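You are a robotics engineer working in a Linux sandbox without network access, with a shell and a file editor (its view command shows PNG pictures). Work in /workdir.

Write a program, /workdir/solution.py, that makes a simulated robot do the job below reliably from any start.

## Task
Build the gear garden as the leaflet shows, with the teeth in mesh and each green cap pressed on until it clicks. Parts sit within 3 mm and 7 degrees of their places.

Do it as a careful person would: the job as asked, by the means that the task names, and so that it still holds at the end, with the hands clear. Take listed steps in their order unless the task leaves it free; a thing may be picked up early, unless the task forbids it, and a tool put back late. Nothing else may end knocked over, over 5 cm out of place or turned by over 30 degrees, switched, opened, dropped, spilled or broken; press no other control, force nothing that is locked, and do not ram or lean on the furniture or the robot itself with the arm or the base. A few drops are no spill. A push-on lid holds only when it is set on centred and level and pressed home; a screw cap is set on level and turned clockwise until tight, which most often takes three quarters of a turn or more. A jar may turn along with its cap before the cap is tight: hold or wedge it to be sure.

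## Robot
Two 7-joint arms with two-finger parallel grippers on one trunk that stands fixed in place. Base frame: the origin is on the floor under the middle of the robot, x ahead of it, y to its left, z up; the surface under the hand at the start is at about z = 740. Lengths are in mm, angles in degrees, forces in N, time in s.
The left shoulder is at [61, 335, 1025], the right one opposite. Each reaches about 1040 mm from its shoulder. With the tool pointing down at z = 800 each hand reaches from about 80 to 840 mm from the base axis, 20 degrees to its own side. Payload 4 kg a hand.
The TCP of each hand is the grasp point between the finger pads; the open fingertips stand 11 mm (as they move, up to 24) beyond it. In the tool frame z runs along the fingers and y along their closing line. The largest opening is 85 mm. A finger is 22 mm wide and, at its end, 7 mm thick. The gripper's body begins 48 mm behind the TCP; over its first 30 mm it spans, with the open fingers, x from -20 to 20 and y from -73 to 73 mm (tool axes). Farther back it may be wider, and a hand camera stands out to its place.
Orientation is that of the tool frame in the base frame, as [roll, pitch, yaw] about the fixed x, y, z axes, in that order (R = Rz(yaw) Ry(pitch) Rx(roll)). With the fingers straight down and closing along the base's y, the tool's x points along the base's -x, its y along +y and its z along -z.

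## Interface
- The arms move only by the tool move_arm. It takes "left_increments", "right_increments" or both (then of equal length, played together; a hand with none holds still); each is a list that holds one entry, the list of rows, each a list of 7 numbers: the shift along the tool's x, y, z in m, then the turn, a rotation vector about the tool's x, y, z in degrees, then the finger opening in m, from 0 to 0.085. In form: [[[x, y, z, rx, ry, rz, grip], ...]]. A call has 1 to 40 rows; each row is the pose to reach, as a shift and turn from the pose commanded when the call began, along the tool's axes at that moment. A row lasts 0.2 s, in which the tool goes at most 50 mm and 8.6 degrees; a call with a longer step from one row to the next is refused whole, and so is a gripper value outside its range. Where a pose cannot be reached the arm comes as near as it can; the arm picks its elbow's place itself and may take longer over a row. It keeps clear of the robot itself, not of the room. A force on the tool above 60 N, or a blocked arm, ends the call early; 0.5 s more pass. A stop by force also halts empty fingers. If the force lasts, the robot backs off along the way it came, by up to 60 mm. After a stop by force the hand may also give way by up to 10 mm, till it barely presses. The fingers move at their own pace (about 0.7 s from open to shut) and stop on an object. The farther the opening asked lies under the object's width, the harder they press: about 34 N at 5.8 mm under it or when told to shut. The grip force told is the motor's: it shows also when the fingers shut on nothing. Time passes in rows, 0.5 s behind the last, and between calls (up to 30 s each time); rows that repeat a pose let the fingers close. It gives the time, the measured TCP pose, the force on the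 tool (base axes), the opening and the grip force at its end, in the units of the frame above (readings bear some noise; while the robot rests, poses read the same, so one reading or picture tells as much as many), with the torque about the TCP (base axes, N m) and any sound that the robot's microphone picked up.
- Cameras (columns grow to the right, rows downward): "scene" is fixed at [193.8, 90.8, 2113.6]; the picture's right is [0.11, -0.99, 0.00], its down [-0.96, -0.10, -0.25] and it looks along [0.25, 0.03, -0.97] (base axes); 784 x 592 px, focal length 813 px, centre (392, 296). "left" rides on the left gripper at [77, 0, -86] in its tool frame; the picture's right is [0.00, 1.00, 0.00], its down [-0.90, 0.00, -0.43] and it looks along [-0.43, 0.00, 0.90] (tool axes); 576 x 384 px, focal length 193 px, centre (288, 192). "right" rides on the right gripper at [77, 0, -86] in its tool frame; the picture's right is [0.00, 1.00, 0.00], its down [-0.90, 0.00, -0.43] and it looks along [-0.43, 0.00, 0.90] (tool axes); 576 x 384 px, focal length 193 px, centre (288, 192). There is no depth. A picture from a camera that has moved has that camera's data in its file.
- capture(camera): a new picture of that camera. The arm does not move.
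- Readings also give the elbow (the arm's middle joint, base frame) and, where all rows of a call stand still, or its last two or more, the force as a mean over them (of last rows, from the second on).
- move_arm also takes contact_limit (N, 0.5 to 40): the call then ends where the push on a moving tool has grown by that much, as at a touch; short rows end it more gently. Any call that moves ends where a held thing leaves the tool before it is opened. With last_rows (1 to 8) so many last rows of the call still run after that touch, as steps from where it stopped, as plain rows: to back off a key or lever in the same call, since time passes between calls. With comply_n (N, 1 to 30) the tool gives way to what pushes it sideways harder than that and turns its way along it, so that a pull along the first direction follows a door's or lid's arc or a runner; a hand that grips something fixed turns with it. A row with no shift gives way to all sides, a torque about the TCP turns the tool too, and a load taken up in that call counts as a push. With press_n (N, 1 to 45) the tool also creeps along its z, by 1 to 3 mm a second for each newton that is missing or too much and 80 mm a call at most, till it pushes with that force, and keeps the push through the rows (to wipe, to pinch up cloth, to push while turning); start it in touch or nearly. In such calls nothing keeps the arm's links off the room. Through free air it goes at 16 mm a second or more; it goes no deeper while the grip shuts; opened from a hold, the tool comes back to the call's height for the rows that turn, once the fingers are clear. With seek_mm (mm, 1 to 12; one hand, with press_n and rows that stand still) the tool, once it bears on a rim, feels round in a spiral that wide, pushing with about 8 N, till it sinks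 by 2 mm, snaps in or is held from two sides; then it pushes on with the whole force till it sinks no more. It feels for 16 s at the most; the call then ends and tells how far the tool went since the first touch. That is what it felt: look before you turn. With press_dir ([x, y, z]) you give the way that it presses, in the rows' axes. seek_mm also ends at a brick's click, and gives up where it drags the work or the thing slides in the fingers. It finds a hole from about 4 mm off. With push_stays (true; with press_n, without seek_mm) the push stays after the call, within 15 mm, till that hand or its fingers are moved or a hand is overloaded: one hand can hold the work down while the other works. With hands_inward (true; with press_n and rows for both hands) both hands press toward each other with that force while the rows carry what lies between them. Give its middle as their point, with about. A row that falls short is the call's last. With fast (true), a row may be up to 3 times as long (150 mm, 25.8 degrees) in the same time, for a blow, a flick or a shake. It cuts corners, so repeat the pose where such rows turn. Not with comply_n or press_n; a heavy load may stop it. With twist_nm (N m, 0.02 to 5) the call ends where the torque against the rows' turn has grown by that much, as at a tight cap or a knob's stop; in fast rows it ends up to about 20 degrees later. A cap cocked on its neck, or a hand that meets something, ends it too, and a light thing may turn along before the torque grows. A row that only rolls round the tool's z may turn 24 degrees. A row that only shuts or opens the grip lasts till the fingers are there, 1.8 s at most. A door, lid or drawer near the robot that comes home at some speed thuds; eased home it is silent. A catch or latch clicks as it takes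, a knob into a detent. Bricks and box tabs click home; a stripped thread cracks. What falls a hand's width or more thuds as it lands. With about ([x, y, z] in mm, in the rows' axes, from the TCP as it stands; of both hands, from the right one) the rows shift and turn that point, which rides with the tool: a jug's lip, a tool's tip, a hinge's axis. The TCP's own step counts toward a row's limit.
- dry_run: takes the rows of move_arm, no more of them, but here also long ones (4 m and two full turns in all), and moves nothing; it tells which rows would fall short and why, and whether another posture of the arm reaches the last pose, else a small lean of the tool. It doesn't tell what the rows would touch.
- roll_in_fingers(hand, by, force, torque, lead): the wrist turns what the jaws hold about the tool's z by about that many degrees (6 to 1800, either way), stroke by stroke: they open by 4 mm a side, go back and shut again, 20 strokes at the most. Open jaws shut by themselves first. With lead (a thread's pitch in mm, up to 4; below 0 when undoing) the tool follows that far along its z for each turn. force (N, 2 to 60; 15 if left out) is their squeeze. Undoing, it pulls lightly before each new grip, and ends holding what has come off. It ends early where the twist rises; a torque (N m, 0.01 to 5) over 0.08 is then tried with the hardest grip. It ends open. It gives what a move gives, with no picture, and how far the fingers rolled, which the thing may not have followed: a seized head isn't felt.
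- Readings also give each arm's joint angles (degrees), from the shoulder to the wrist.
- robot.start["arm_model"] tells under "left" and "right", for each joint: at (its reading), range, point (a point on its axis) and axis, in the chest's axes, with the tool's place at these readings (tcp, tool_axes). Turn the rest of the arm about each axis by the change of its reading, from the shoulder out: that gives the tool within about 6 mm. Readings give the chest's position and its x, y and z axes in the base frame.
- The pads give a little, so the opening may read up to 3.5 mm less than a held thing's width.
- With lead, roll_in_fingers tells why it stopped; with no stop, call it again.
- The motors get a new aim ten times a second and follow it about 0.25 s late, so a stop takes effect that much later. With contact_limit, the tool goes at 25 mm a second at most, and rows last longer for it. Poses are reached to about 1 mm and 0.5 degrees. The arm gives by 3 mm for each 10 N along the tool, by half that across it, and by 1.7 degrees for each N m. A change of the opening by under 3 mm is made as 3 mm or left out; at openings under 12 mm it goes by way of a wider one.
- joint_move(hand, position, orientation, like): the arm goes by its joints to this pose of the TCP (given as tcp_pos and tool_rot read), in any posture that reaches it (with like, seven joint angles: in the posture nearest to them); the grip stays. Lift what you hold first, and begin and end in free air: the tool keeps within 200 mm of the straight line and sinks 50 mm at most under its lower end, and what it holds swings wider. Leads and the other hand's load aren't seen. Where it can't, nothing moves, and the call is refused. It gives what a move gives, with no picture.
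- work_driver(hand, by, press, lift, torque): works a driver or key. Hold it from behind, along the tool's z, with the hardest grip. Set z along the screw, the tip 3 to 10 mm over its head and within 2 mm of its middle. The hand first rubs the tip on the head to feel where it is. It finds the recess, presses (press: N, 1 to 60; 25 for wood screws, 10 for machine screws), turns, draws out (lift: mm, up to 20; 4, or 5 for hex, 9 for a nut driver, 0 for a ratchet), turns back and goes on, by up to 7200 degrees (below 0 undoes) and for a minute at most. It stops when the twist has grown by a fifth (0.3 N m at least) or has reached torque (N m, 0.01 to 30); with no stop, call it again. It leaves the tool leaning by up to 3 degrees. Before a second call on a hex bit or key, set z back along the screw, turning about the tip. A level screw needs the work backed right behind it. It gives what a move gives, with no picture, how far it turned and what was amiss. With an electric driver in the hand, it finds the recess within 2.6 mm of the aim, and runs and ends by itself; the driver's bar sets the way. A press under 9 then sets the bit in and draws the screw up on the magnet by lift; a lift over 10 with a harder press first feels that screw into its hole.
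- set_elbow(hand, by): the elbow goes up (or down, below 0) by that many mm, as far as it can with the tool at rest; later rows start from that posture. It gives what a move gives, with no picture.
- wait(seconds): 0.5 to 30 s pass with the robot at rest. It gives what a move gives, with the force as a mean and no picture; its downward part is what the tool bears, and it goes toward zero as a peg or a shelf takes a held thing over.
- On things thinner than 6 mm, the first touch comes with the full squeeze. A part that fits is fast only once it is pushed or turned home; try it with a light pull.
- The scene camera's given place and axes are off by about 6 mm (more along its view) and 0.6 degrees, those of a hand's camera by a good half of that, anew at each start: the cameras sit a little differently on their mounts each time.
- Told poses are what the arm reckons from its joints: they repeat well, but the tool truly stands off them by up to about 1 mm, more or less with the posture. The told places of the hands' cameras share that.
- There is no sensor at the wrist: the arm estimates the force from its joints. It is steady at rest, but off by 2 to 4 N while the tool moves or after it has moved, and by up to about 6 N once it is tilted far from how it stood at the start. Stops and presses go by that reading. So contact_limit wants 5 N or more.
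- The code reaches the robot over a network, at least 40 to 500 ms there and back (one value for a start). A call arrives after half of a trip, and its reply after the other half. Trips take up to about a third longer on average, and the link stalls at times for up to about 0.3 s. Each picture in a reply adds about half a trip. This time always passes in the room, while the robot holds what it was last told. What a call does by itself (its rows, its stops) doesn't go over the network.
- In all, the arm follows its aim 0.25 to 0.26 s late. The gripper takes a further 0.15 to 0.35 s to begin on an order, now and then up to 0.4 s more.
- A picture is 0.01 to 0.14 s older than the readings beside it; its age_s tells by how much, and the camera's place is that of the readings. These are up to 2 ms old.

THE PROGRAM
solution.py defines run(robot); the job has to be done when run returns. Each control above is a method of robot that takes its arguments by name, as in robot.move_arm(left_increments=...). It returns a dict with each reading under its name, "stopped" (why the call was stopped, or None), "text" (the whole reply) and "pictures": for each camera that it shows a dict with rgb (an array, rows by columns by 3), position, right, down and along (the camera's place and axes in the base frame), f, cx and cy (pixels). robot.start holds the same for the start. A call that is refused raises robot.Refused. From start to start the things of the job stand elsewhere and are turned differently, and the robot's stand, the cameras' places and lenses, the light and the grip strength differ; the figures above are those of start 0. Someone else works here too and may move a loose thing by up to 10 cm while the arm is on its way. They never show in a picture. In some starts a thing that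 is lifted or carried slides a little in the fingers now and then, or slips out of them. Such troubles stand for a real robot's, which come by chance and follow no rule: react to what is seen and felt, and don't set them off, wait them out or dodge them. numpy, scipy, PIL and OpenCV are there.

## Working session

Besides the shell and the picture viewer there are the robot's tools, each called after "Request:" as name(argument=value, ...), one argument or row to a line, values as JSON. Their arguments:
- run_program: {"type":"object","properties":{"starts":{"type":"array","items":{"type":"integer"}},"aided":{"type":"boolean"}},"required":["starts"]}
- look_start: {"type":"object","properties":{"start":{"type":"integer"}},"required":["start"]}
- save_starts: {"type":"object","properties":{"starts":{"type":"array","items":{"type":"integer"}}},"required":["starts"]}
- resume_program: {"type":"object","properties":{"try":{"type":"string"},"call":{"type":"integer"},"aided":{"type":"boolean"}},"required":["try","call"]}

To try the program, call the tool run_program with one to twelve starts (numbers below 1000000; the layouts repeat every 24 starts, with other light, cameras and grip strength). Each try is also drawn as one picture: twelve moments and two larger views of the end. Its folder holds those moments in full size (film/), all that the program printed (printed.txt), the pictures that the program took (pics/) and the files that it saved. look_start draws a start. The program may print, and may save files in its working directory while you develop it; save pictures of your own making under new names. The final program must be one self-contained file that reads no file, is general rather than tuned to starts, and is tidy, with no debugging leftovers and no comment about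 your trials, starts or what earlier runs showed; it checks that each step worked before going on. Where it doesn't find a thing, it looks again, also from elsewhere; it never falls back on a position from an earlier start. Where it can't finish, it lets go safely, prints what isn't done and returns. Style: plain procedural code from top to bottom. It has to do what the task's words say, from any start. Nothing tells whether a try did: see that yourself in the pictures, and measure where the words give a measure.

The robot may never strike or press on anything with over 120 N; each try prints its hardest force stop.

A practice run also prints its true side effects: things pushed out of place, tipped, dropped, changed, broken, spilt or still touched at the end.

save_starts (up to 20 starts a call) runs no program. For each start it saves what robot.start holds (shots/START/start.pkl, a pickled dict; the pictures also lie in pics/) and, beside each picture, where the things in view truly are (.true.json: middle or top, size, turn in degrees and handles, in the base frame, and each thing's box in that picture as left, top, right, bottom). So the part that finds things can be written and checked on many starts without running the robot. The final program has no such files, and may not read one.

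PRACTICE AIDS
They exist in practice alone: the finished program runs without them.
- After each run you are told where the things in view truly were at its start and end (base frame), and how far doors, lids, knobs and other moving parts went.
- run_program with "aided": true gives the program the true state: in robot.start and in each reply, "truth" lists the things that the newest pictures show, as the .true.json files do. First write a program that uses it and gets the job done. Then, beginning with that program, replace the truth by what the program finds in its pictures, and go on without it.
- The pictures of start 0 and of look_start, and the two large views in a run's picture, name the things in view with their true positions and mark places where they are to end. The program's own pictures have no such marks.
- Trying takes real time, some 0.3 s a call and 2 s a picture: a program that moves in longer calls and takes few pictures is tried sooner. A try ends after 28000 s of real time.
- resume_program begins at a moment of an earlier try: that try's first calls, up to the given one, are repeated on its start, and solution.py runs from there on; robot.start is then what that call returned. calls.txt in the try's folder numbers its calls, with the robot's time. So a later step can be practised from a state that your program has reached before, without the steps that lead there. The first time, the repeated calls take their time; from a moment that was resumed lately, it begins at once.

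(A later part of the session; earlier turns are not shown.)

View /workdir/dev/m.png

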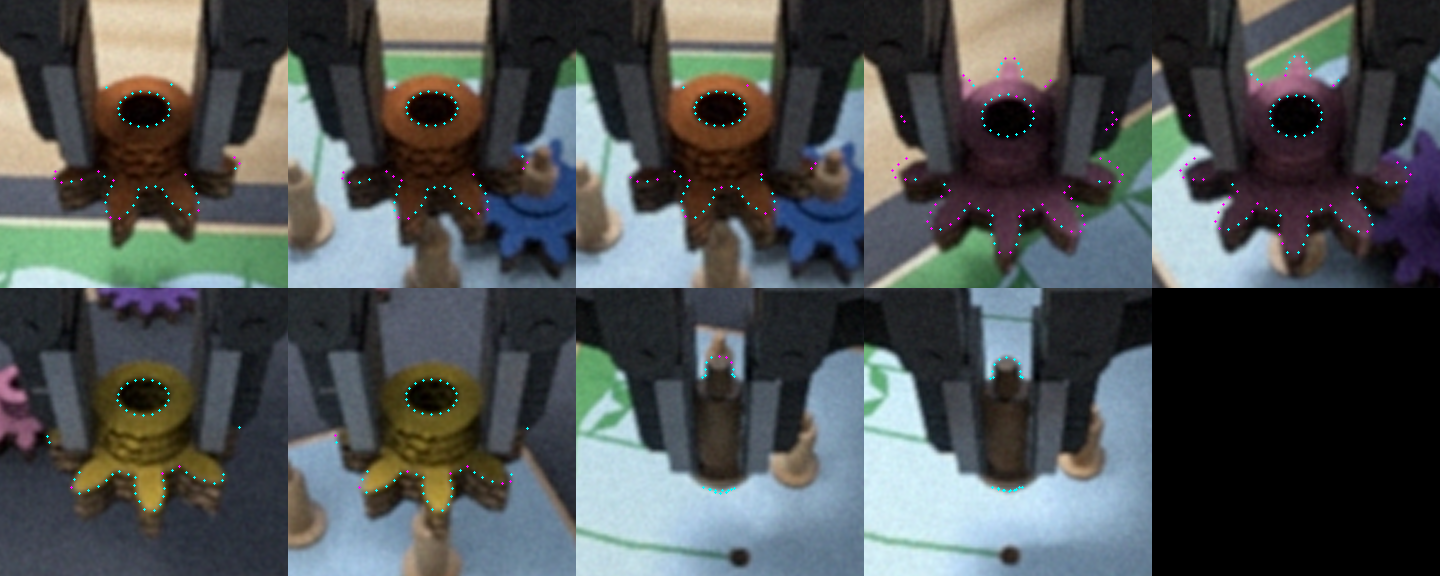

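```bash
cd /workdir; awk '$2>636 && $2<650' runs/020_start4/calls.txt | tr '\n' ';'; echo; awk '$2>672 && $2<680' runs/020_start4/calls.txt | tr '\n' ';'; grep -h "grip 22.5" runs/020_start*/log.txt | awk '{printf "%s/%s ", $6,$7}'; echo; grep -B2 -A8 "TROUBLE" runs/020_start9/log.txt | head -48 | cut -c1-170; grep "found.*cap" runs/020_start9/log.txt | cut -c1-120
```

```text
345 638.3 s move_arm;346 638.9 s capture;347 642.1 s move_arm;348 644.5 s move_arm;349 646.5 s move_arm;350 648.6 s move_arm;351 649.0 s dry_run;
364 674.2 s move_arm;365 676.2 s move_arm;366 678.1 s move_arm;23.2/2.5 23.2/2.7 23.2/1.4 23.6/2.5 23.9/4.5 23.7/2.1 23.7/2.7 23.1/1.0 23.7/1.7 23.7/1.5 23.2/2.6 23.6/3.5 22.8/1.1 23.6/2.1 22.8/1.9 23.2/1.0 23.6/1.8 23.2/1.0 23.6/1.3 23.2/0.9 
  239  271    lower short 0.0 xy [ 0.2 -0.3] F [0.4 0.  6.6]
  246  277    refit #54 True 0.77 axle [608.1 292.  779.7] t0 h162 err [ 0.1 -0.  -3.3] t0
  246  277 TROUBLE in bring the axle is not on its seat
  261  289    refit #56 True 0.79 axle [755.1  58.5 774.6] t0 h90 err [ 0.1 -0.5  0.6] t0
  269  295    refit #58 True 0.73 axle [754.6  58.7 774.3] t0 h131 err [-0.4 -0.3  0.3] t0
  269  297 PLAN axle left cost 2.7 pick [747.4  54.4 795.6] lean 20v side -149 open 21.8 | place [633.6 249.7 804.5] lean 20v side -120 3 
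  279  304    grip 0.0 -> 11.6 40.0
  284  309    in hand #60 11.6 axle [682.6 333.9 853.4] t1 h-126 err [-0.4 -0.1  0.4] t1 | moved [-0.2  0.  -0.1] [-0.  -0.5  0.4] 
  284  309    seat 3 offset [-0.  -0.6  0. ]
  293  317    lower short 0.0 xy [-0.4  0.4] F [-0.9  0.   2.9]
  299  323    refit #63 True 0.77 axle [637.8 256.3 782.7] t0 h-175 err [-0.2 -0.7 -0.3] t0
--
  911  890    refit #175 True 0.80 cap [624.2 335.3 809.7] t0 h-147 err [ 0.2  0.3 -0.3] t0
  927  906    refit #177 True 0.63 cap [432.7 -58.8 746.8] t180 h-15
  927  906 TROUBLE in checked_plan no way was found to fetch the cap
  943  921    refit #179 True 0.60 cap [432.7 -58.6 747.8] t180 h-1
  943  921 TROUBLE in checked_plan no way was found to fetch the cap
  958  935    refit #181 True 0.64 cap [432.7 -58.6 746.3] t180 h1
  958  935 TROUBLE in checked_plan no way was found to fetch the cap
  970  946    refit #183 True 0.65 cap [432.6 -58.7 746.9] t180 h2
  970  946 TROUBLE in checked_plan no way was found to fetch the cap
  986  961    refit #185 True 0.61 cap [432.9 -58.5 747.4] t180 h28
  986  961 TROUBLE in checked_plan no way was found to fetch the cap
 1002  976    refit #187 True 0.63 cap [432.7 -58.6 746.7] t180 h-4
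 1002  976 TROUBLE in checked_plan no way was found to fetch the cap
 1016  989    refit #189 True 0.60 cap [432.8 -58.6 747.6] t180 h10
 1016  989 TROUBLE in checked_plan no way was found to fetch the cap
 1031 1004    refit #191 True 0.66 cap [432.7 -58.7 746.5] t180 h-20
 1031 1004 TROUBLE in checked_plan no way was found to fetch the cap
 1044 1015    refit #193 True 0.65 cap [432.8 -58.7 747. ] t180 h-1
 1044 1015 TROUBLE in checked_plan no way was found to fetch the cap
 1060 1030    refit #195 True 0.64 cap [432.7 -58.5 747.2] t180 h13
 1060 1030 TROUBLE in checked_plan no way was found to fetch the cap
 1071 1037    lower short 1.2 xy [-0.1  0.1] F [ 0.8 -1.8  2. ]
 1075 1046    send left {'press_n': 16.0} [592.4 160.8 840.7] F [-1.5 -1.  15.6] gap 0.0  ['heard: snap']
 1081 1053    lower short 1.3 xy [0.1 0.1] F [1.4 0.4 0.7]
 1084 1062    send left {'press_n': 16.0} [618.5 210.  840.9] F [-1.5 -0.3 15.4] gap 0.0  ['heard: snap']
 1090 1071    lower short 1.5 xy [ 0.8 -0.1] F [ 1.9 -0.3  3.6]
 1095 1086    send left {'press_n': 22.0} [641.2 256.4 840.6] F [-1.  -0.9 21.9] gap 0.0  ['heard: snap']
 1102 1096    lower short 1.2 xy [ 0.  -0.2] F [-0.9 -1.2  3. ]
 1105 1106    send left {'press_n': 16.0} [609.6 291.6 840.6] F [-2.8 -1.6 14.4] gap 0.0  ['heard: snap']
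  124  183   found 0.77 cap [725.  214.8 757.8] t0 h-142 err [-0.  -0.2  0.8] t0
  124  183   found 0.75 cap [619.9 -39.4 756.5] t0 h167 err [-1.1  0.6 -0.5] t0
  124  183   found 0.71 cap [727.1 166.7 757.8] t0 h158
  124  183   found 0.66 cap [432.9 -58.7 748.3] t180 h-92
  124  183   found 0.65 cap [777.4 -83.1 757.1] t0 h118 err [-0.6  0.9  0.1] t0
  124  183   found 0.60 cap [ 602.6 -112.3  746.7] t0 h-173
  927  906 TROUBLE in checked_plan no way was found to fetch the cap
  943  921 TROUBLE in checked_plan no way was found to fetch the cap
  958  935 TROUBLE in checked_plan no way was found to fetch the cap
  970  946 TROUBLE in checked_plan no way was found to fetch the cap
  986  961 TROUBLE in checked_plan no way was found to fetch the cap
 1002  976 TROUBLE in checked_plan no way was found to fetch the cap
 1016  989 TROUBLE in checked_plan no way was found to fetch the cap
 1031 1004 TROUBLE in checked_plan no way was found to fetch the cap
 1044 1015 TROUBLE in checked_plan no way was found to fetch the cap
 1060 1030 TROUBLE in checked_plan no way was found to fetch the cap
```

```bash
cd /workdir; cat > solution.py <<'E'
def run(robot):
    def show(tag, r):
        print(tag, r["time"], r["left_finger_gap"], r["left_gripper_force"], r["left_force"], (r.get("stopped") or "")[:70],
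              [l for l in r["text"].split("\n") if "heard" in l])
    show("start", robot.start)
    for g, n in ((22.5, 3), (22.5, 3), (22.0, 3), (21.5, 3), (34, 3), (22.5, 1), (22.5, 1), (34, 3), (26, 2), (22.5, 3), (34, 3), (21.5, 3)):
        show((g, n), robot.move_arm(left_increments=[[[0, 0, 0, 0, 0, 0, g / 1000]] * n]))
E
```

```text
(no output)
```

Request:
resume_program(
  try="020_start4",
  call=347,
)

```text
start 4: the program ran to its end; ended at 664 s after 12 calls; force stops 0; side effects: gears yellow is still touched; picture: runs/021_start4/film.png
truly, at the start (base frame, mm): wooden axle middle [522.0, -3.0, 763.0], turned 108.0 degrees; red gear middle [631.0, 475.0, 770.0], turned -90.0 degrees; wooden axle middle [472.0, -72.0, 774.0], turned 149.0 degrees; yellow gear middle [755.0, 109.0, 761.0], turned 61.0 degrees; wooden axle middle [763.0, 25.0, 774.0], turned 151.0 degrees; blue gear middle [509.0, 473.0, 757.0], turned -8.0 degrees; wooden axle middle [709.0, 244.0, 774.0], turned 77.0 degrees; orange gear middle [561.0, 359.0, 761.0], turned 95.0 degrees; wooden axle middle [579.0, -244.0, 748.0], turned -167.0 degrees; purple gear middle [771.0, 495.0, 761.0], turned -82.0 degrees; wooden axle middle [702.0, -112.0, 774.0], turned -5.0 degrees; pink gear middle [755.0, 337.0, 761.0], turned 152.0 degrees; daisy disc middle [763.0, -95.0, 765.0], turned -90.0 degrees; axle cap middle [649.0, -176.0, 757.0], turned -155.0 degrees; axle cap middle [480.0, -193.0, 757.0], turned -97.0 degrees; axle cap middle [656.0, -79.0, 757.0], turned -51.0 degrees
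truly, at the end (base frame, mm): wooden axle middle [609.0, 193.0, 783.0], turned 101.0 degrees; red gear middle [631.0, 475.0, 770.0], turned -90.0 degrees; wooden axle middle [585.0, 268.0, 783.0], turned 146.0 degrees; yellow gear middle [755.0, 109.0, 761.0], turned 61.0 degrees; wooden axle middle [638.0, 158.0, 783.0], turned -171.0 degrees; blue gear middle [609.0, 193.0, 783.0], turned 0.0 degrees; wooden axle middle [616.0, 111.0, 783.0], turned 27.0 degrees; orange gear middle [561.0, 359.0, 761.0], turned 95.0 degrees; wooden axle middle [624.0, 235.0, 783.0], turned -110.0 degrees; purple gear middle [771.0, 495.0, 761.0], turned -82.0 degrees; wooden axle middle [590.0, 62.0, 783.0], turned 4.0 degrees; pink gear middle [755.0, 337.0, 761.0], turned 152.0 degrees; daisy disc middle [763.0, -95.0, 765.0], turned -90.0 degrees; axle cap middle [649.0, -176.0, 757.0], turned -155.0 degrees; axle cap middle [480.0, -193.0, 757.0], turned -97.0 degrees; axle cap middle [656.0, -79.0, 757.0], turned -51.0 degrees
start 642.1 33.9 0.0 [0.2, -0.2, 0.0]  []
(22.5, 3) 644.5 31.2 0.4 [0.2, -0.7, 0.3] stopped in row 3 (left hand): the held thing left the tool; the comman []
(22.5, 3) 646.1 22.5 0.0 [0.3, -0.5, 0.2]  []
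(22.0, 3) 647.8 22.5 0.2 [0.2, -0.6, 0.1]  []
(21.5, 3) 649.5 22.5 0.1 [0.2, -0.6, 0.1]  []
(34, 3) 651.5 34.5 0.0 [0.2, -0.6, 0.1]  []
(22.5, 1) 653.2 22.5 0.1 [0.1, -0.6, 0.1]  []
(22.5, 1) 654.4 22.5 0.0 [0.3, -0.5, 0.1]  []
(34, 3) 656.6 34.5 0.1 [0.2, -0.5, 0.0]  []
(26, 2) 658.4 26.4 0.1 [0.0, -0.5, 0.1]  []
(22.5, 3) 660.0 22.5 0.1 [0.3, -0.5, 0.1]  []
(34, 3) 662.0 34.5 0.0 [0.1, -0.4, 0.1]  []
(21.5, 3) 664.0 21.9 0.7 [0.0, -0.5, 0.1]  []
```

```bash
cd /workdir; grep -il "crack" runs/*/printed.txt runs/*/log.txt 2>/dev/null; grep -h -i -B3 -A1 "crack" runs/01[0-3]*/printed.txt | cut -c1-260 | head -40; ls runs/021_start4 runs/021_start4/film
```

```text
runs/010_start6/log.txt
runs/011_start11/log.txt
runs/011_start6/log.txt
runs/012_start6/log.txt
runs/021_start4:
calls.txt
film
film.png
printed.txt
solution.py

runs/021_start4/film:
00_0s.png
01_27s.png
02_59s.png
03_84s.png
04_109s.png
05_143s.png
06_218s.png
07_272s.png
08_340s.png
09_421s.png
10_553s.png
11_664s.png
```

View /workdir/runs/021_start4/film.png

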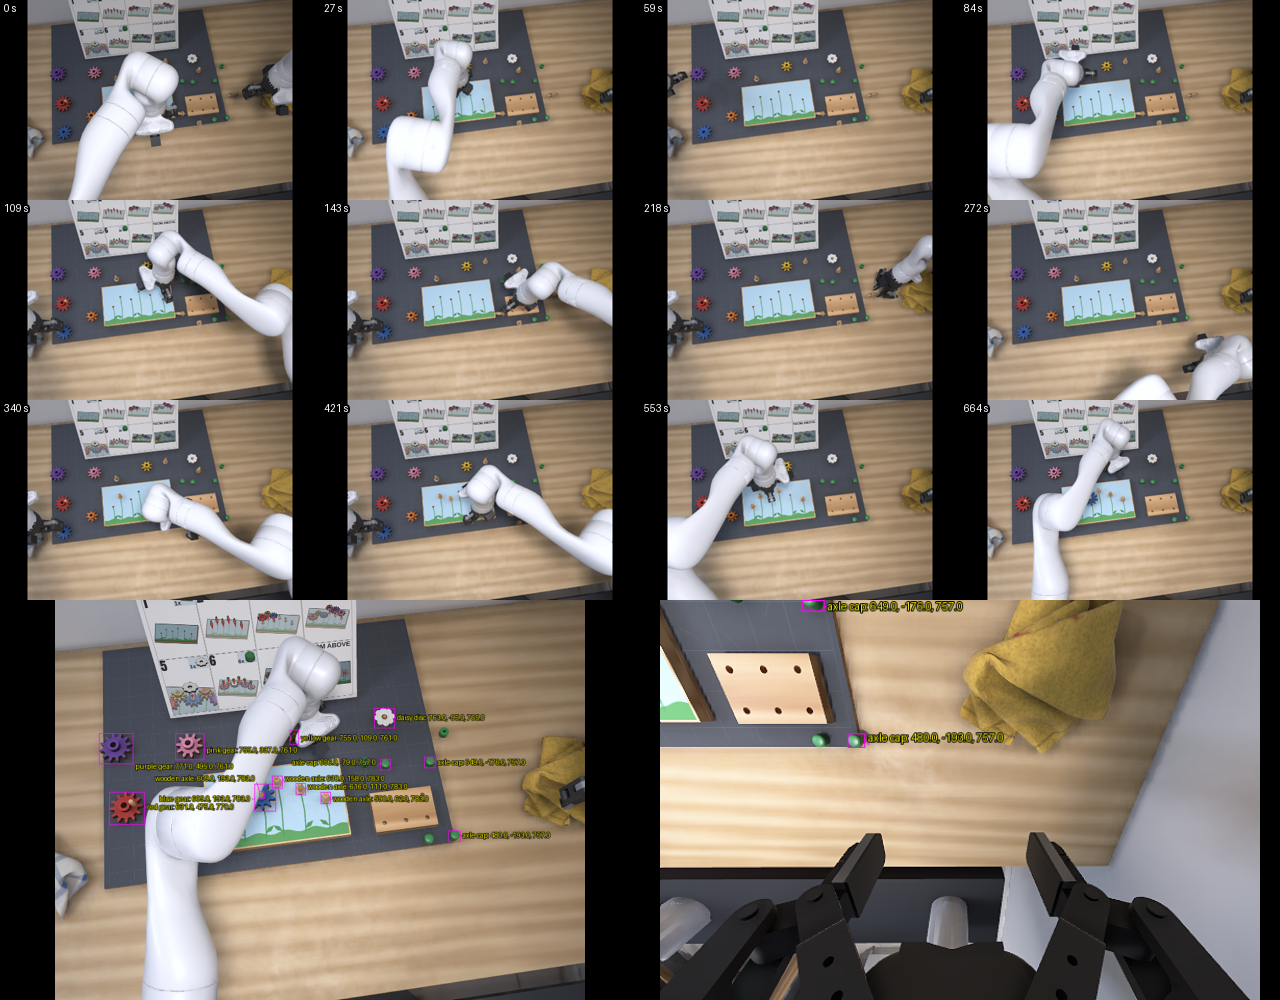

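```bash
cd /workdir; grep -h -i -B1 -A1 "crack" runs/01[0-2]*/log.txt | cut -c1-200 | head -24; cat runs/013_start6/printed.txt | cut -c1-400 | head; cat > solution.py <<'E'
import numpy as np, cv2
def run(robot):
    def show(tag, r):
        print(tag, r["left_finger_gap"], r["left_gripper_force"], (r.get("stopped") or "")[:70],
              [l for l in r["text"].split("\n") if "heard" in l])
    def grip(g, n=3, z=0): return robot.move_arm(left_increments=[[[0, 0, z / 1000, 0, 0, 0, g / 1000]] * n])
    for g in (22.5, 22.0, 21.5, 21.0, 20.5, 20.0, 19.5):
        grip(28, 1); show(g, grip(g))
        if g in (22.5, 20.5): cv2.imwrite("g%d.png" % g, robot.capture(camera="left")["pictures"]["left"]["rgb"][..., ::-1])
E
```

```text
open [585.1 267.9 806.5] [179.9  -0.1   0. ] F [ 0.3 -0.3  2.2] gap 30.4 0.0 None []
gripped [630.7 379.8 787. ] [-179.9    0.1    0. ] F [ 0.6 -0.2  2.3] gap 18.9 27.1 None ['heard: crack']
lifted [631.2 379.9 860.6] [-180.     0.1    0. ] F [ 1.6 -0.1  1.3] gap 18.9 26.7 None []
--
   ask 21 gap 22.1 F 3.2 [] 
   ask 20.5 gap 20.8 F 1.4 ['heard: crack'] 
purple gear -22.0
--
   ask 18 gap 21.2 F 10.7 [] 
   ask 0 gap 18.9 F 26.5 ['heard: crack'] 
yellow gear 142.0
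--
pink gear -5.0
   two teeth -5 55.2>55.6 0.5N | 54.2>54.4 0.1N | 52.2>52.9 2.9N | 50.2>50.0 0.5N | 0.0>39.3 21.0N['heard: crack']
   one tooth 13 57.0>56.8 0.1N | 56.0>55.6 0.0N | 54.0>53.6 0.1N
--
yellow gear 142.0
   two teeth -16 44.3>44.9 1.2N | 43.3>43.5 0.2N | 41.3>41.7 0.1N['heard: crack'] | 39.3>40.5 2.8N | 0.0>32.8 20.3N
   one tooth 7 47.0>46.8 0.1N | 46.0>46.1 0.0N | 44.0>44.0 0.1N
--
purple gear 171.0
   two teeth 6 65.7>66.5 0.7N | 64.7>65.3 0.0N | 62.7>63.9 2.9N | 60.7>62.7 5.1N | 0.0>51.7 24.3N['heard: crack']
   one tooth -9 67.0>66.8 0.1N | 66.0>65.6 0.1N | 64.0>64.8 0.1N
```

Request:
resume_program(
  try="020_start4",
  call=347,
)

```text
start 4: the program ran to its end; ended at 669 s after 16 calls; force stops 0; side effects: gears yellow is still touched; picture: runs/022_start4/film.png
truly, at the start (base frame, mm): wooden axle middle [522.0, -3.0, 763.0], turned 108.0 degrees; red gear middle [631.0, 475.0, 770.0], turned -90.0 degrees; wooden axle middle [472.0, -72.0, 774.0], turned 149.0 degrees; yellow gear middle [755.0, 109.0, 761.0], turned 61.0 degrees; wooden axle middle [763.0, 25.0, 774.0], turned 151.0 degrees; blue gear middle [509.0, 473.0, 757.0], turned -8.0 degrees; wooden axle middle [709.0, 244.0, 774.0], turned 77.0 degrees; orange gear middle [561.0, 359.0, 761.0], turned 95.0 degrees; wooden axle middle [579.0, -244.0, 748.0], turned -167.0 degrees; purple gear middle [771.0, 495.0, 761.0], turned -82.0 degrees; wooden axle middle [702.0, -112.0, 774.0], turned -5.0 degrees; pink gear middle [755.0, 337.0, 761.0], turned 152.0 degrees; daisy disc middle [763.0, -95.0, 765.0], turned -90.0 degrees; axle cap middle [649.0, -176.0, 757.0], turned -155.0 degrees; axle cap middle [480.0, -193.0, 757.0], turned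 -97.0 degrees; axle cap middle [656.0, -79.0, 757.0], turned -51.0 degrees
truly, at the end (base frame, mm): wooden axle middle [609.0, 193.0, 783.0], turned 101.0 degrees; red gear middle [631.0, 475.0, 770.0], turned -90.0 degrees; yellow gear middle [755.0, 109.0, 761.0], turned 62.0 degrees; wooden axle middle [638.0, 158.0, 783.0], turned -171.0 degrees; blue gear middle [609.0, 193.0, 783.0], turned 0.0 degrees; wooden axle middle [616.0, 111.0, 783.0], turned 27.0 degrees; purple gear middle [771.0, 495.0, 761.0], turned -82.0 degrees; wooden axle middle [590.0, 62.0, 783.0], turned 4.0 degrees; pink gear middle [755.0, 337.0, 761.0], turned 152.0 degrees; daisy disc middle [763.0, -95.0, 765.0], turned -90.0 degrees; axle cap middle [649.0, -176.0, 757.0], turned -155.0 degrees; axle cap middle [480.0, -193.0, 757.0], turned -97.0 degrees; axle cap middle [656.0, -79.0, 757.0], turned -51.0 degrees; axle cap middle [480.0, -138.0, 757.0], turned 4.0 degrees; axle cap middle [717.0, -223.0, 749.0], turned -65.0 degrees; axle cap middle [666.0, -35.0, 757.0], turned -143.0 degrees
22.5 23.1 2.6  []
22.0 23.1 2.6  []
21.5 22.8 5.3  []
21.0 22.5 6.8  []
20.5 22.5 6.3  []
20.0 21.9 9.1  []
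19.5 21.9 9.2  []
```

```bash
cd /workdir && wc -l src/*.py && cat mk.sh && cat src/a_head.py src/b_motion.py src/c_camera.py
```

```text
  148 src/a_head.py
  174 src/b_motion.py
   78 src/c_camera.py
  107 src/d_board.py
  150 src/e_shapes.py
   72 src/f_fit.py
  240 src/g_find.py
  270 src/h_plan.py
  301 src/i_look.py
  334 src/j_work.py
 1874 total
#!/bin/sh
cd /workdir; cat src/*.py $1 > solution.py; python -m py_compile solution.py && rm -rf __pycache__
"""Builds the gear garden: six axles, six gears in mesh, the daisy and six caps.

Lengths are in mm and angles in degrees. A pose is a pair (position, rotation matrix).
A part's own frame has its origin in the middle of its foot and z along its axis.
"""
from collections import Counter
from functools import cache
from itertools import product

import cv2
import numpy as np
from scipy import ndimage
from scipy.optimize import least_squares
from scipy.spatial.transform import Rotation

HANDS = ("left", "right")
UP = np.array([0.0, 0.0, 1.0])

# The robot.
UPPER_ARM, FOREARM, WRIST_TO_TCP = 420.7, 314.5, 309.0
CAMERA_AT = np.array([77.0, 0.0, -86.0])
CAMERA_AXES = np.array([[0.0, -0.9027, -0.4303], [1.0, 0.0, 0.0], [0.0, -0.4303, 0.9027]])
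TOOL_DOWN = np.diag([-1.0, 1.0, -1.0])
# Three edges of an open finger's pad that the hand camera sees against the background (tool axes).
PAD_EDGES = np.array([[[9.3, 43.8, 10], [9.3, 47.5, 10]], [[8, 42.36, 10], [-6, 42.36, 10]],
                      [[-10.5, 42.63, 5], [-10.5, 42.63, -20]]])
# A finger as three blocks: half width, thickness, and from how far behind its tip to how far.
FINGER_BLOCKS = ((11, 8, 0, 10), (12, 13, 10, 24), (14, 18, 24, 37))
# Corners of the boxes round the gripper's body, its base, the camera and the wrist (tool axes).
HAND_BOXES = (((-20, -73, -78), (20, 73, -48)), ((-38, -38, -130), (38, 38, -78)), ((-50, -30, -130), (70, 30, -90)),
              ((68, -16, -124), (104, 16, -79)), ((-48, -45, -165), (70, 45, -130)), ((-48, -48, -300), (48, 48, -165)))

# The kit. Holes are given from the board's middle; x runs from the grass to the sky.
BOARD_SIZE, GRASS_LENGTH = (160.0, 280.0), 272.0
BOARD_HEIGHT, MAT_HEIGHT, RACK_HEIGHT = 22.0, 9.0, 21.0
HOLES = np.array([[-10.0, 103.05], [28.95, 70.1], [13.1, 26.9], [42.65, -8.3], [21.15, -54.45], [-5.1, -103.75]])
HOLE_RADIUS = 4.0
LEAFLET_HEIGHT = 260.0
GEAR_ON_HOLE = ("red", "yellow", "blue", "orange", "purple", "pink")
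TEETH = dict(red=12, yellow=8, blue=10, orange=8, purple=12, pink=10, daisy=8)
MODULE, GEAR_BODY, HUB_RADIUS, BORE_RADIUS = 5.0, 12.0, 12.0, 6.0
TOOTH_FLANK = np.array([[-6.0, 2.9], [-3.0, 3.45], [0.0, 3.2], [2.0, 2.4], [4.0, 1.3]])
KNOB_AT, KNOB_RADIUS, KNOB_TOP = 20.0, 4.5, 42.0
PETAL_AT, PETAL_RADIUS = 15.2, 7.45
PEG_LENGTH, COLLAR_TOP, SHAFT_TOP = 13.0, 17.0, 42.0
HEIGHT = dict(axle=50.0, cap=17.0, daisy=8.0, red=24.0, yellow=24.0, blue=16.0, orange=24.0, purple=24.0, pink=24.0)
# Radius and height along the outside of the turned parts, from the middle of the foot to the middle of the top.
PROFILE = dict(
    axle=np.array([[0, 0], [3.2, 0], [3.9, 0.8], [3.9, PEG_LENGTH], [10, PEG_LENGTH], [10, COLLAR_TOP],
                   [5.9, COLLAR_TOP], [5.9, 40.5], [4.5, SHAFT_TOP], [3, SHAFT_TOP], [3, 49], [2, 50], [0, 50]]),
    cap=np.array([[0, 0], [10, 0], [10, 13], [9.3, 15], [7.5, 16.2], [0, 17]]))
PAINT = dict(axle=(180, 145, 110), cap=(80, 150, 102), daisy=(232, 236, 240), red=(190, 72, 70), yellow=(218, 183, 65),
             blue=(67, 117, 197), orange=(243, 149, 76), purple=(113, 81, 166), pink=(233, 157, 192), mat=(85, 90, 102))
BUILDING_ORDER = ("axle",) * 6 + ("blue", "yellow", "red", "orange", "purple", "pink", "daisy") + ("cap",) * 6
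SEAT_LEVEL = dict(axle=-PEG_LENGTH, daisy=20.0, cap=30.5, **dict.fromkeys(GEAR_ON_HOLE, 4.0))
# How a part is held: its width there, the opening to ask for, and the stretch of its axis that the pads may cover.
# The gears with a tall hub are brittle and are held just within their width.
HOLD = dict(dict.fromkeys(GEAR_ON_HOLE, (24.0, 22.5, 13.5, 24.0)), blue=(56.0, 53.5, 2.5, 12.0),
            daisy=(40.8, 37.5, 0.0, 8.0), axle=(11.8, 0.0, 19.5, 41.0), cap=(20.0, 0.0, 0.5, 13.5))
MOST_LEAN = dict(dict.fromkeys(TEETH, 45.0), axle=72.0, cap=56.0)
LYING_TILT = dict(axle=100.0, cap=90.0)
SELF_RIGHTING_TILT = 16.0
# The share of a part's outline that the pictures have to show for it to count as seen.
ENOUGH = dict(dict.fromkeys(GEAR_ON_HOLE, 0.35), daisy=0.45, cap=0.45, axle=0.35)
# How far over its seat a part stops at the least when it misses.
LEAST_MISS = dict(dict.fromkeys(GEAR_ON_HOLE, 10.0), axle=PEG_LENGTH, daisy=8.0, cap=6.5)
# What to try after a miss: shifts along and across the finger pads or, on a neighbour's teeth, turns in teeth.
SHIFTS = ((1.5, 0), (-1.5, 0), (0.75, 1.3), (-0.75, -1.3), (0.75, -1.3), (-0.75, 1.3), (3, 0), (-3, 0),
          (4.5, 0), (-4.5, 0), (2.25, 1.3), (-2.25, -1.3), (2.25, -1.3), (-2.25, 1.3), (0, 2.6), (0, -2.6))
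TOOTH_TURNS = (0.22, -0.22, 0.44, -0.44)
TOUCH = 5.5
MOST_TRIES = 10
PRESSING_FORCES = (10.0, 16.0, 22.0, 28.0, 34.0, 40.0, 45.0)
NAMES = dict({name: name + " gear" for name in GEAR_ON_HOLE}, axle="axle", cap="cap", daisy="daisy")

# Camera side, lean and camera height for the pictures that set a hand camera right.
CALIBRATION_POSES = ((0, 10, 190), (65, 0, 165), (125, 0, 165), (60, 25, 175), (0, -15, 150), (-60, 25, 175),
                     (-65, 0, 165), (-125, 0, 165))
TABLE_HEIGHT, TRAVEL_HEIGHT, WORK_AREA_HALF_WIDTH = 740.0, 88.0, 480.0
MAP_CORNER, MAP_SIZE = np.array([100.0, -700.0]), (1000, 1600)

state = {}


class Trouble(Exception):
    """A step went wrong; the hands have to be freed and the scene looked at again."""


# ---------------------------------------------------------------- geometry

def unit(v):
    v = np.asarray(v, float)
    return v / np.maximum(np.linalg.norm(v, axis=-1, keepdims=True), 1e-9)


def turn(vector):
    return Rotation.from_rotvec(np.asarray(vector, float), degrees=True).as_matrix()


def turn_vector(matrix):
    return Rotation.from_matrix(matrix).as_rotvec(degrees=True)


def wrap(angle, period=360.0):
    return (angle + period / 2) % period - period / 2


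def heading(v):
    return float(np.degrees(np.arctan2(v[1], v[0])))


def level(angle):
    return np.array([np.cos(np.radians(angle)), np.sin(np.radians(angle)), 0.0])


def angle_between(a, b):
    return float(np.degrees(np.arccos(np.clip(np.dot(unit(a), unit(b)), -1, 1))))


def swing(a, b):
    """The shortest rotation vector that takes direction a to direction b."""
    axis = np.cross(a, b)
    if np.linalg.norm(axis) < 1e-9:
        axis = np.cross(a, [0.36, 0.48, 0.8])
    return unit(axis) * angle_between(a, b)


def compose(a, b):
    return a[0] + a[1] @ b[0], a[1] @ b[1]


def invert(a):
    return -a[1].T @ a[0], a[1].T


def raised(pose, by):
    return pose[0] + by * UP, pose[1]


def tool_axes(side, lean=0.0):
    """Tool axes with the camera towards that heading; a positive lean lifts the camera."""
    return turn(UP * (side - 180)) @ turn([0, lean, 0]) @ TOOL_DOWN


def camera_side(axes):
    return heading(np.cross(UP, axes[:, 1]))


# ---------------------------------------------------------------- arms

def tip_depth(gap):
    """How far the fingertips stand beyond the TCP at that opening."""
    return float(np.interp(gap, [0, 12, 24, 40, 55, 70, 85], [24.2, 24.5, 24.2, 22.8, 20.0, 16.2, 11.1]))


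def measured(hand):
    reply = state["reply"]
    return (np.array(reply[hand + "_tcp_pos"], float),
            Rotation.from_euler("xyz", reply[hand + "_tool_rot"], degrees=True).as_matrix())


def gap_of(hand):
    return float(state["reply"][hand + "_finger_gap"])


def force_on(hand):
    return np.array(state["reply"][hand + "_force"], float)


def begin(robot):
    state.clear()
    state.update(robot=robot, reply=robot.start, parts=[], lost_at=[], blocks=[], busy="left", heard="")
    for hand in HANDS:
        chest = np.array(robot.start["chest position"], float)
        state[hand] = dict(aim=measured(hand), trust=1, grip=85.0, mount=np.zeros(6), shunned=[], load=None,
                           shoulder=chest + robot.start["arm_model"][hand]["point"][1],
                           side=1.0 if hand == "left" else -1.0)


def posture(hand, poses):
    """Reach, wrist bend and wrist twist that the arm needs for one pose or many, with its elbow up."""
    x, y, z = np.moveaxis(poses[1], -1, 0)
    line = poses[0] - WRIST_TO_TCP * z - state[hand]["shoulder"]
    reach = np.linalg.norm(line, axis=-1)
    along = unit(line)
    span = np.clip(reach, 200.0, UPPER_ARM + FOREARM - 1)[..., None]
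    ahead = (UPPER_ARM ** 2 - FOREARM ** 2 + span ** 2) / (2 * span)
    elbow = ahead * along + np.sqrt(UPPER_ARM ** 2 - ahead ** 2) * unit(UP - along[..., 2:] * along)
    forearm = unit(span * along - elbow)
    across, aside, ahead = (np.sum(forearm * axis, -1) for axis in (x, y, z))
    return reach, np.degrees(np.arccos(np.clip(ahead, -1, 1))), np.degrees(np.arctan2(-aside, across))


def strain(hand, poses):
    """Zero for an easy pose, above one for a pose that the arm should not be asked for."""
    reach, bend, twist = posture(hand, poses)
    return np.max([0 * reach, (reach - 690) / 32, (400 - reach) / 90, (bend - 95) / 17, (45 - bend) / 33,
                   (abs(twist) - 110) / 40], 0)


def path_between(hand, start, twist, goal, step, turn_step):
    """Poses along a straight line; the tool turns the way round that the wrist allows."""
    tilts, yaws = [], []
    for pose in (start, goal):
        tilts.append(swing(-UP, pose[1][:, 2]))
        yaws.append(heading((turn(-tilts[-1]) @ pose[1])[:, 0]))
    shoulder = state[hand]["shoulder"]
    sweep = wrap(heading(goal[0] - shoulder) - heading(start[0] - shoulder))
    yaw = wrap(yaws[1] - yaws[0])
    if abs(yaw) > 25:
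        expected = twist - posture(hand, goal)[2] + sweep
        yaw = expected + wrap(yaw - expected)
    tilt = tilts[1] - tilts[0]
    count = int(np.ceil(max(1e-3, np.linalg.norm(goal[0] - start[0]) / step,
                            np.hypot(np.linalg.norm(tilt), yaw) / turn_step)))
    poses = [(start[0] + t * (goal[0] - start[0]),
              turn(tilts[0] + t * tilt) @ turn(UP * (yaws[0] + t * yaw - 180)) @ TOOL_DOWN)
             for t in np.arange(1, count + 1) / count]
    return poses, twist + sweep - yaw


def path_through(hand, goals, step, turn_step):
    start = state[hand]["aim"]
    twist = state[hand]["side"] * state["reply"][hand + "_joint angles"][6]
    poses = []
    for goal in goals:
        leg, twist = path_between(hand, start, twist, goal, step, turn_step)
        poses += leg
        start = goal
    return poses


def rows_for(hand, poses):
    """The poses as rows of move_arm; a turn goes on past half a circle instead of jumping back."""
    origin, axes = state[hand]["aim"]
    rows, before = [], np.zeros(3)
    for position, turned in poses:
        vector = turn_vector(axes.T @ turned)
        before = min(vector, vector - 360 * unit(vector), key=lambda option: np.linalg.norm(option - before))
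        rows.append([float(v) for v in (*(axes.T @ (position - origin) / 1000), *before, state[hand]["grip"] / 1000)])
    return [rows]


def send(hand, poses, free, **options):
    """One call of move_arm, keeping track of the pose that the arm is aiming at."""
    arm = state[hand]
    reply = state["robot"].move_arm(**{hand + "_increments": rows_for(hand, poses)}, **options)
    state["reply"] = reply
    state["heard"] += " ".join(line for line in reply["text"].splitlines() if line.startswith("heard"))
    aim, now = poses[-1], measured(hand)
    if reply["stopped"] or "press_n" in options or "comply_n" in options:
        arm["aim"], arm["trust"] = now, 0
    elif free and (arm["trust"] == 0 or np.linalg.norm(now[0] - aim[0]) < 2.5):
        arm["trust"] = min(arm["trust"] + 1, 3)
        share = 1 / arm["trust"]
        arm["aim"] = aim[0] + share * (now[0] - aim[0]), turn(share * turn_vector(now[1] @ aim[1].T)) @ aim[1]
    else:
        arm["aim"] = aim
    return reply


def move(hand, *goals, grip=None, step=45.0, turn_step=8.0):
    """Moves through free air and checks that the hand has arrived."""
    if grip is not None:
        state[hand]["grip"] = float(np.clip(grip, 0, 85))
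    poses = path_through(hand, goals, step, turn_step) + [goals[-1]]
    for first in range(0, len(poses), 40):
        reply = send(hand, poses[first:first + 40], first + 40 >= len(poses))
        if reply["stopped"]:
            raise Trouble("the %s hand was stopped: %s" % (hand, reply["stopped"]))
    for _ in range(2):
        if np.linalg.norm(measured(hand)[0] - goals[-1][0]) < 2:
            return
        state[hand].update(aim=measured(hand), trust=0)
        send(hand, path_through(hand, goals[-1:], step, turn_step) + [goals[-1]], True)
    if np.linalg.norm(measured(hand)[0] - goals[-1][0]) > 3:
        raise Trouble("the %s hand fell short of its goal" % hand)


def can_follow(hand, poses):
    """Asks the robot whether the arm could go through these poses."""
    poses = poses[::-int(np.ceil(len(poses) / 40))][::-1]
    try:
        reply = state["robot"].dry_run(**{hand + "_increments": rows_for(hand, poses)})
    except state["robot"].Refused:
        return False
    return hand + " hand would fall short" not in reply


def lower(hand, pose, step=2.5, by_way_of=()):
    """Goes to a pose unless the hand touches something first. Gives how far above the pose it ended."""
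    poses = path_through(hand, [*by_way_of, pose], step, 4.0) + [pose]
    for first in range(0, len(poses), 40):
        if send(hand, poses[first:first + 40], False, contact_limit=TOUCH)["stopped"]:
            break
    return measured(hand)[0][2] - pose[0][2]


def set_grip(hand, gap):
    state[hand]["grip"] = float(np.clip(gap, 0, 85))
    return send(hand, [state[hand]["aim"]] * 3, False)


def rest_pose(hand):
    shoulder, side = state[hand]["shoulder"], state[hand]["side"]
    return shoulder + [400, 70 * side + 50, -25], tool_axes(0)


def reset_posture(hand):
    """Takes an empty hand to its resting pose by the joints, so that the elbow ends up on top."""
    position, axes = rest_pose(hand)
    angles = Rotation.from_matrix(axes).as_euler("xyz", degrees=True)
    try:
        state["reply"] = state["robot"].joint_move(
            hand=hand, position=[float(v) for v in position], orientation=[float(v) for v in angles],
            like=[0.0, 10.0, 0.0, 110.0, 0.0, 60.0, 0.0])
    except state["robot"].Refused:
        return False
    state[hand].update(aim=measured(hand), trust=0)
    return not state["reply"]["stopped"]


# ---------------------------------------------------------------- cameras

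def place_camera(view, mount):
    position, axes = view["tool"]
    view["at"] = position + axes @ (CAMERA_AT + mount[:3])
    view["axes"] = axes @ CAMERA_AXES @ turn(mount[3:])
    return view


def make_view(hand, picture, tool, gap):
    view = dict(hand=hand, rgb=np.asarray(picture["rgb"], np.uint8), f=float(picture["f"]), tool=tool, gap=gap,
                centre=np.array([picture["cx"] - 0.5, picture["cy"] - 0.5]))
    return place_camera(view, state[hand]["mount"])


def take_view(hand):
    picture = state["robot"].capture(camera=hand)["pictures"][hand]
    return make_view(hand, picture, measured(hand), gap_of(hand))


def project(view, points):
    q = (points - view["at"]) @ view["axes"]
    return q[..., :2] / np.maximum(q[..., 2:], 1.0) * view["f"] + view["centre"]


def on_plane(view, pixels, z):
    """Where the rays through these pixels meet the level z."""
    flat = (np.asarray(pixels, float) - view["centre"]) / view["f"]
    rays = np.concatenate([flat, np.ones(flat.shape[:-1] + (1,))], -1) @ view["axes"].T
    return view["at"] + rays * ((z - view["at"][2]) / np.minimum(rays[..., 2:], -1e-3))


def sample(image, pixels):
    """The image at any array of pixel positions."""
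    flat = np.asarray(pixels, np.float32).reshape(-1, 2)
    count = len(flat)
    flat = np.concatenate([flat, np.zeros((-count % 512, 2), np.float32)]).reshape(-1, 512, 2)
    values = cv2.remap(image, flat, None, cv2.INTER_LINEAR, borderMode=cv2.BORDER_REPLICATE)
    return values.reshape((-1,) + image.shape[2:])[:count].reshape(pixels.shape[:-1] + image.shape[2:])


def in_sight(view, points):
    """Which points are inside the picture and not hidden by the hand's own fingers."""
    pixels = project(view, points)
    inside = np.all((pixels > 3) & (pixels < np.array(view["rgb"].shape[1::-1]) - 4), -1)
    position, axes = view["tool"]
    eye = (view["at"] - position) @ axes
    ray = (points - view["at"]) @ axes
    tip, half = tip_depth(view["gap"]), view["gap"] / 2
    with np.errstate(divide="ignore", invalid="ignore"):
        share = (14 - eye[0]) / ray[..., 0]
        between = abs(eye[1] + share * ray[..., 1]) < min(half - 0.6, 12)
        hidden = (share > 0) & (share < 1) & (eye[2] + share * ray[..., 2] < np.where(between, -42, tip - 37))
        for side in (-1, 1):
            near = (np.array([-12, side * (half - 0.6), tip - 40]) - eye) / ray
            far = (np.array([12.5, side * (half + 9), tip + 1.2]) - eye) / ray
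            enter = np.minimum(near, far).max(-1)
            hidden |= (enter < np.maximum(near, far).min(-1)) & (enter > 0) & (enter < 1)
    return inside & ~hidden & ((points - view["at"]) @ view["axes"][:, 2] > 20)


def smooth(view):
    if "smooth" not in view:
        view["smooth"] = cv2.GaussianBlur(view["rgb"].astype(np.float32), (0, 0), 0.6)
    return view["smooth"]


def grid_points(low, high, z, pitch):
    x, y = np.meshgrid(np.arange(low[0], high[0], pitch), np.arange(low[1], high[1], pitch), indexing="ij")
    return np.stack([x, y, np.full(x.shape, float(z))], -1)


def camera_pose(target, side, lean, height, ahead=0.0):
    """The tool pose that has the camera that high over a target, which lies `ahead` towards the fingers."""
    axes = tool_axes(side, lean)
    return np.asarray(target, float) + height * UP + ahead * level(side) - axes @ CAMERA_AT, axes
```

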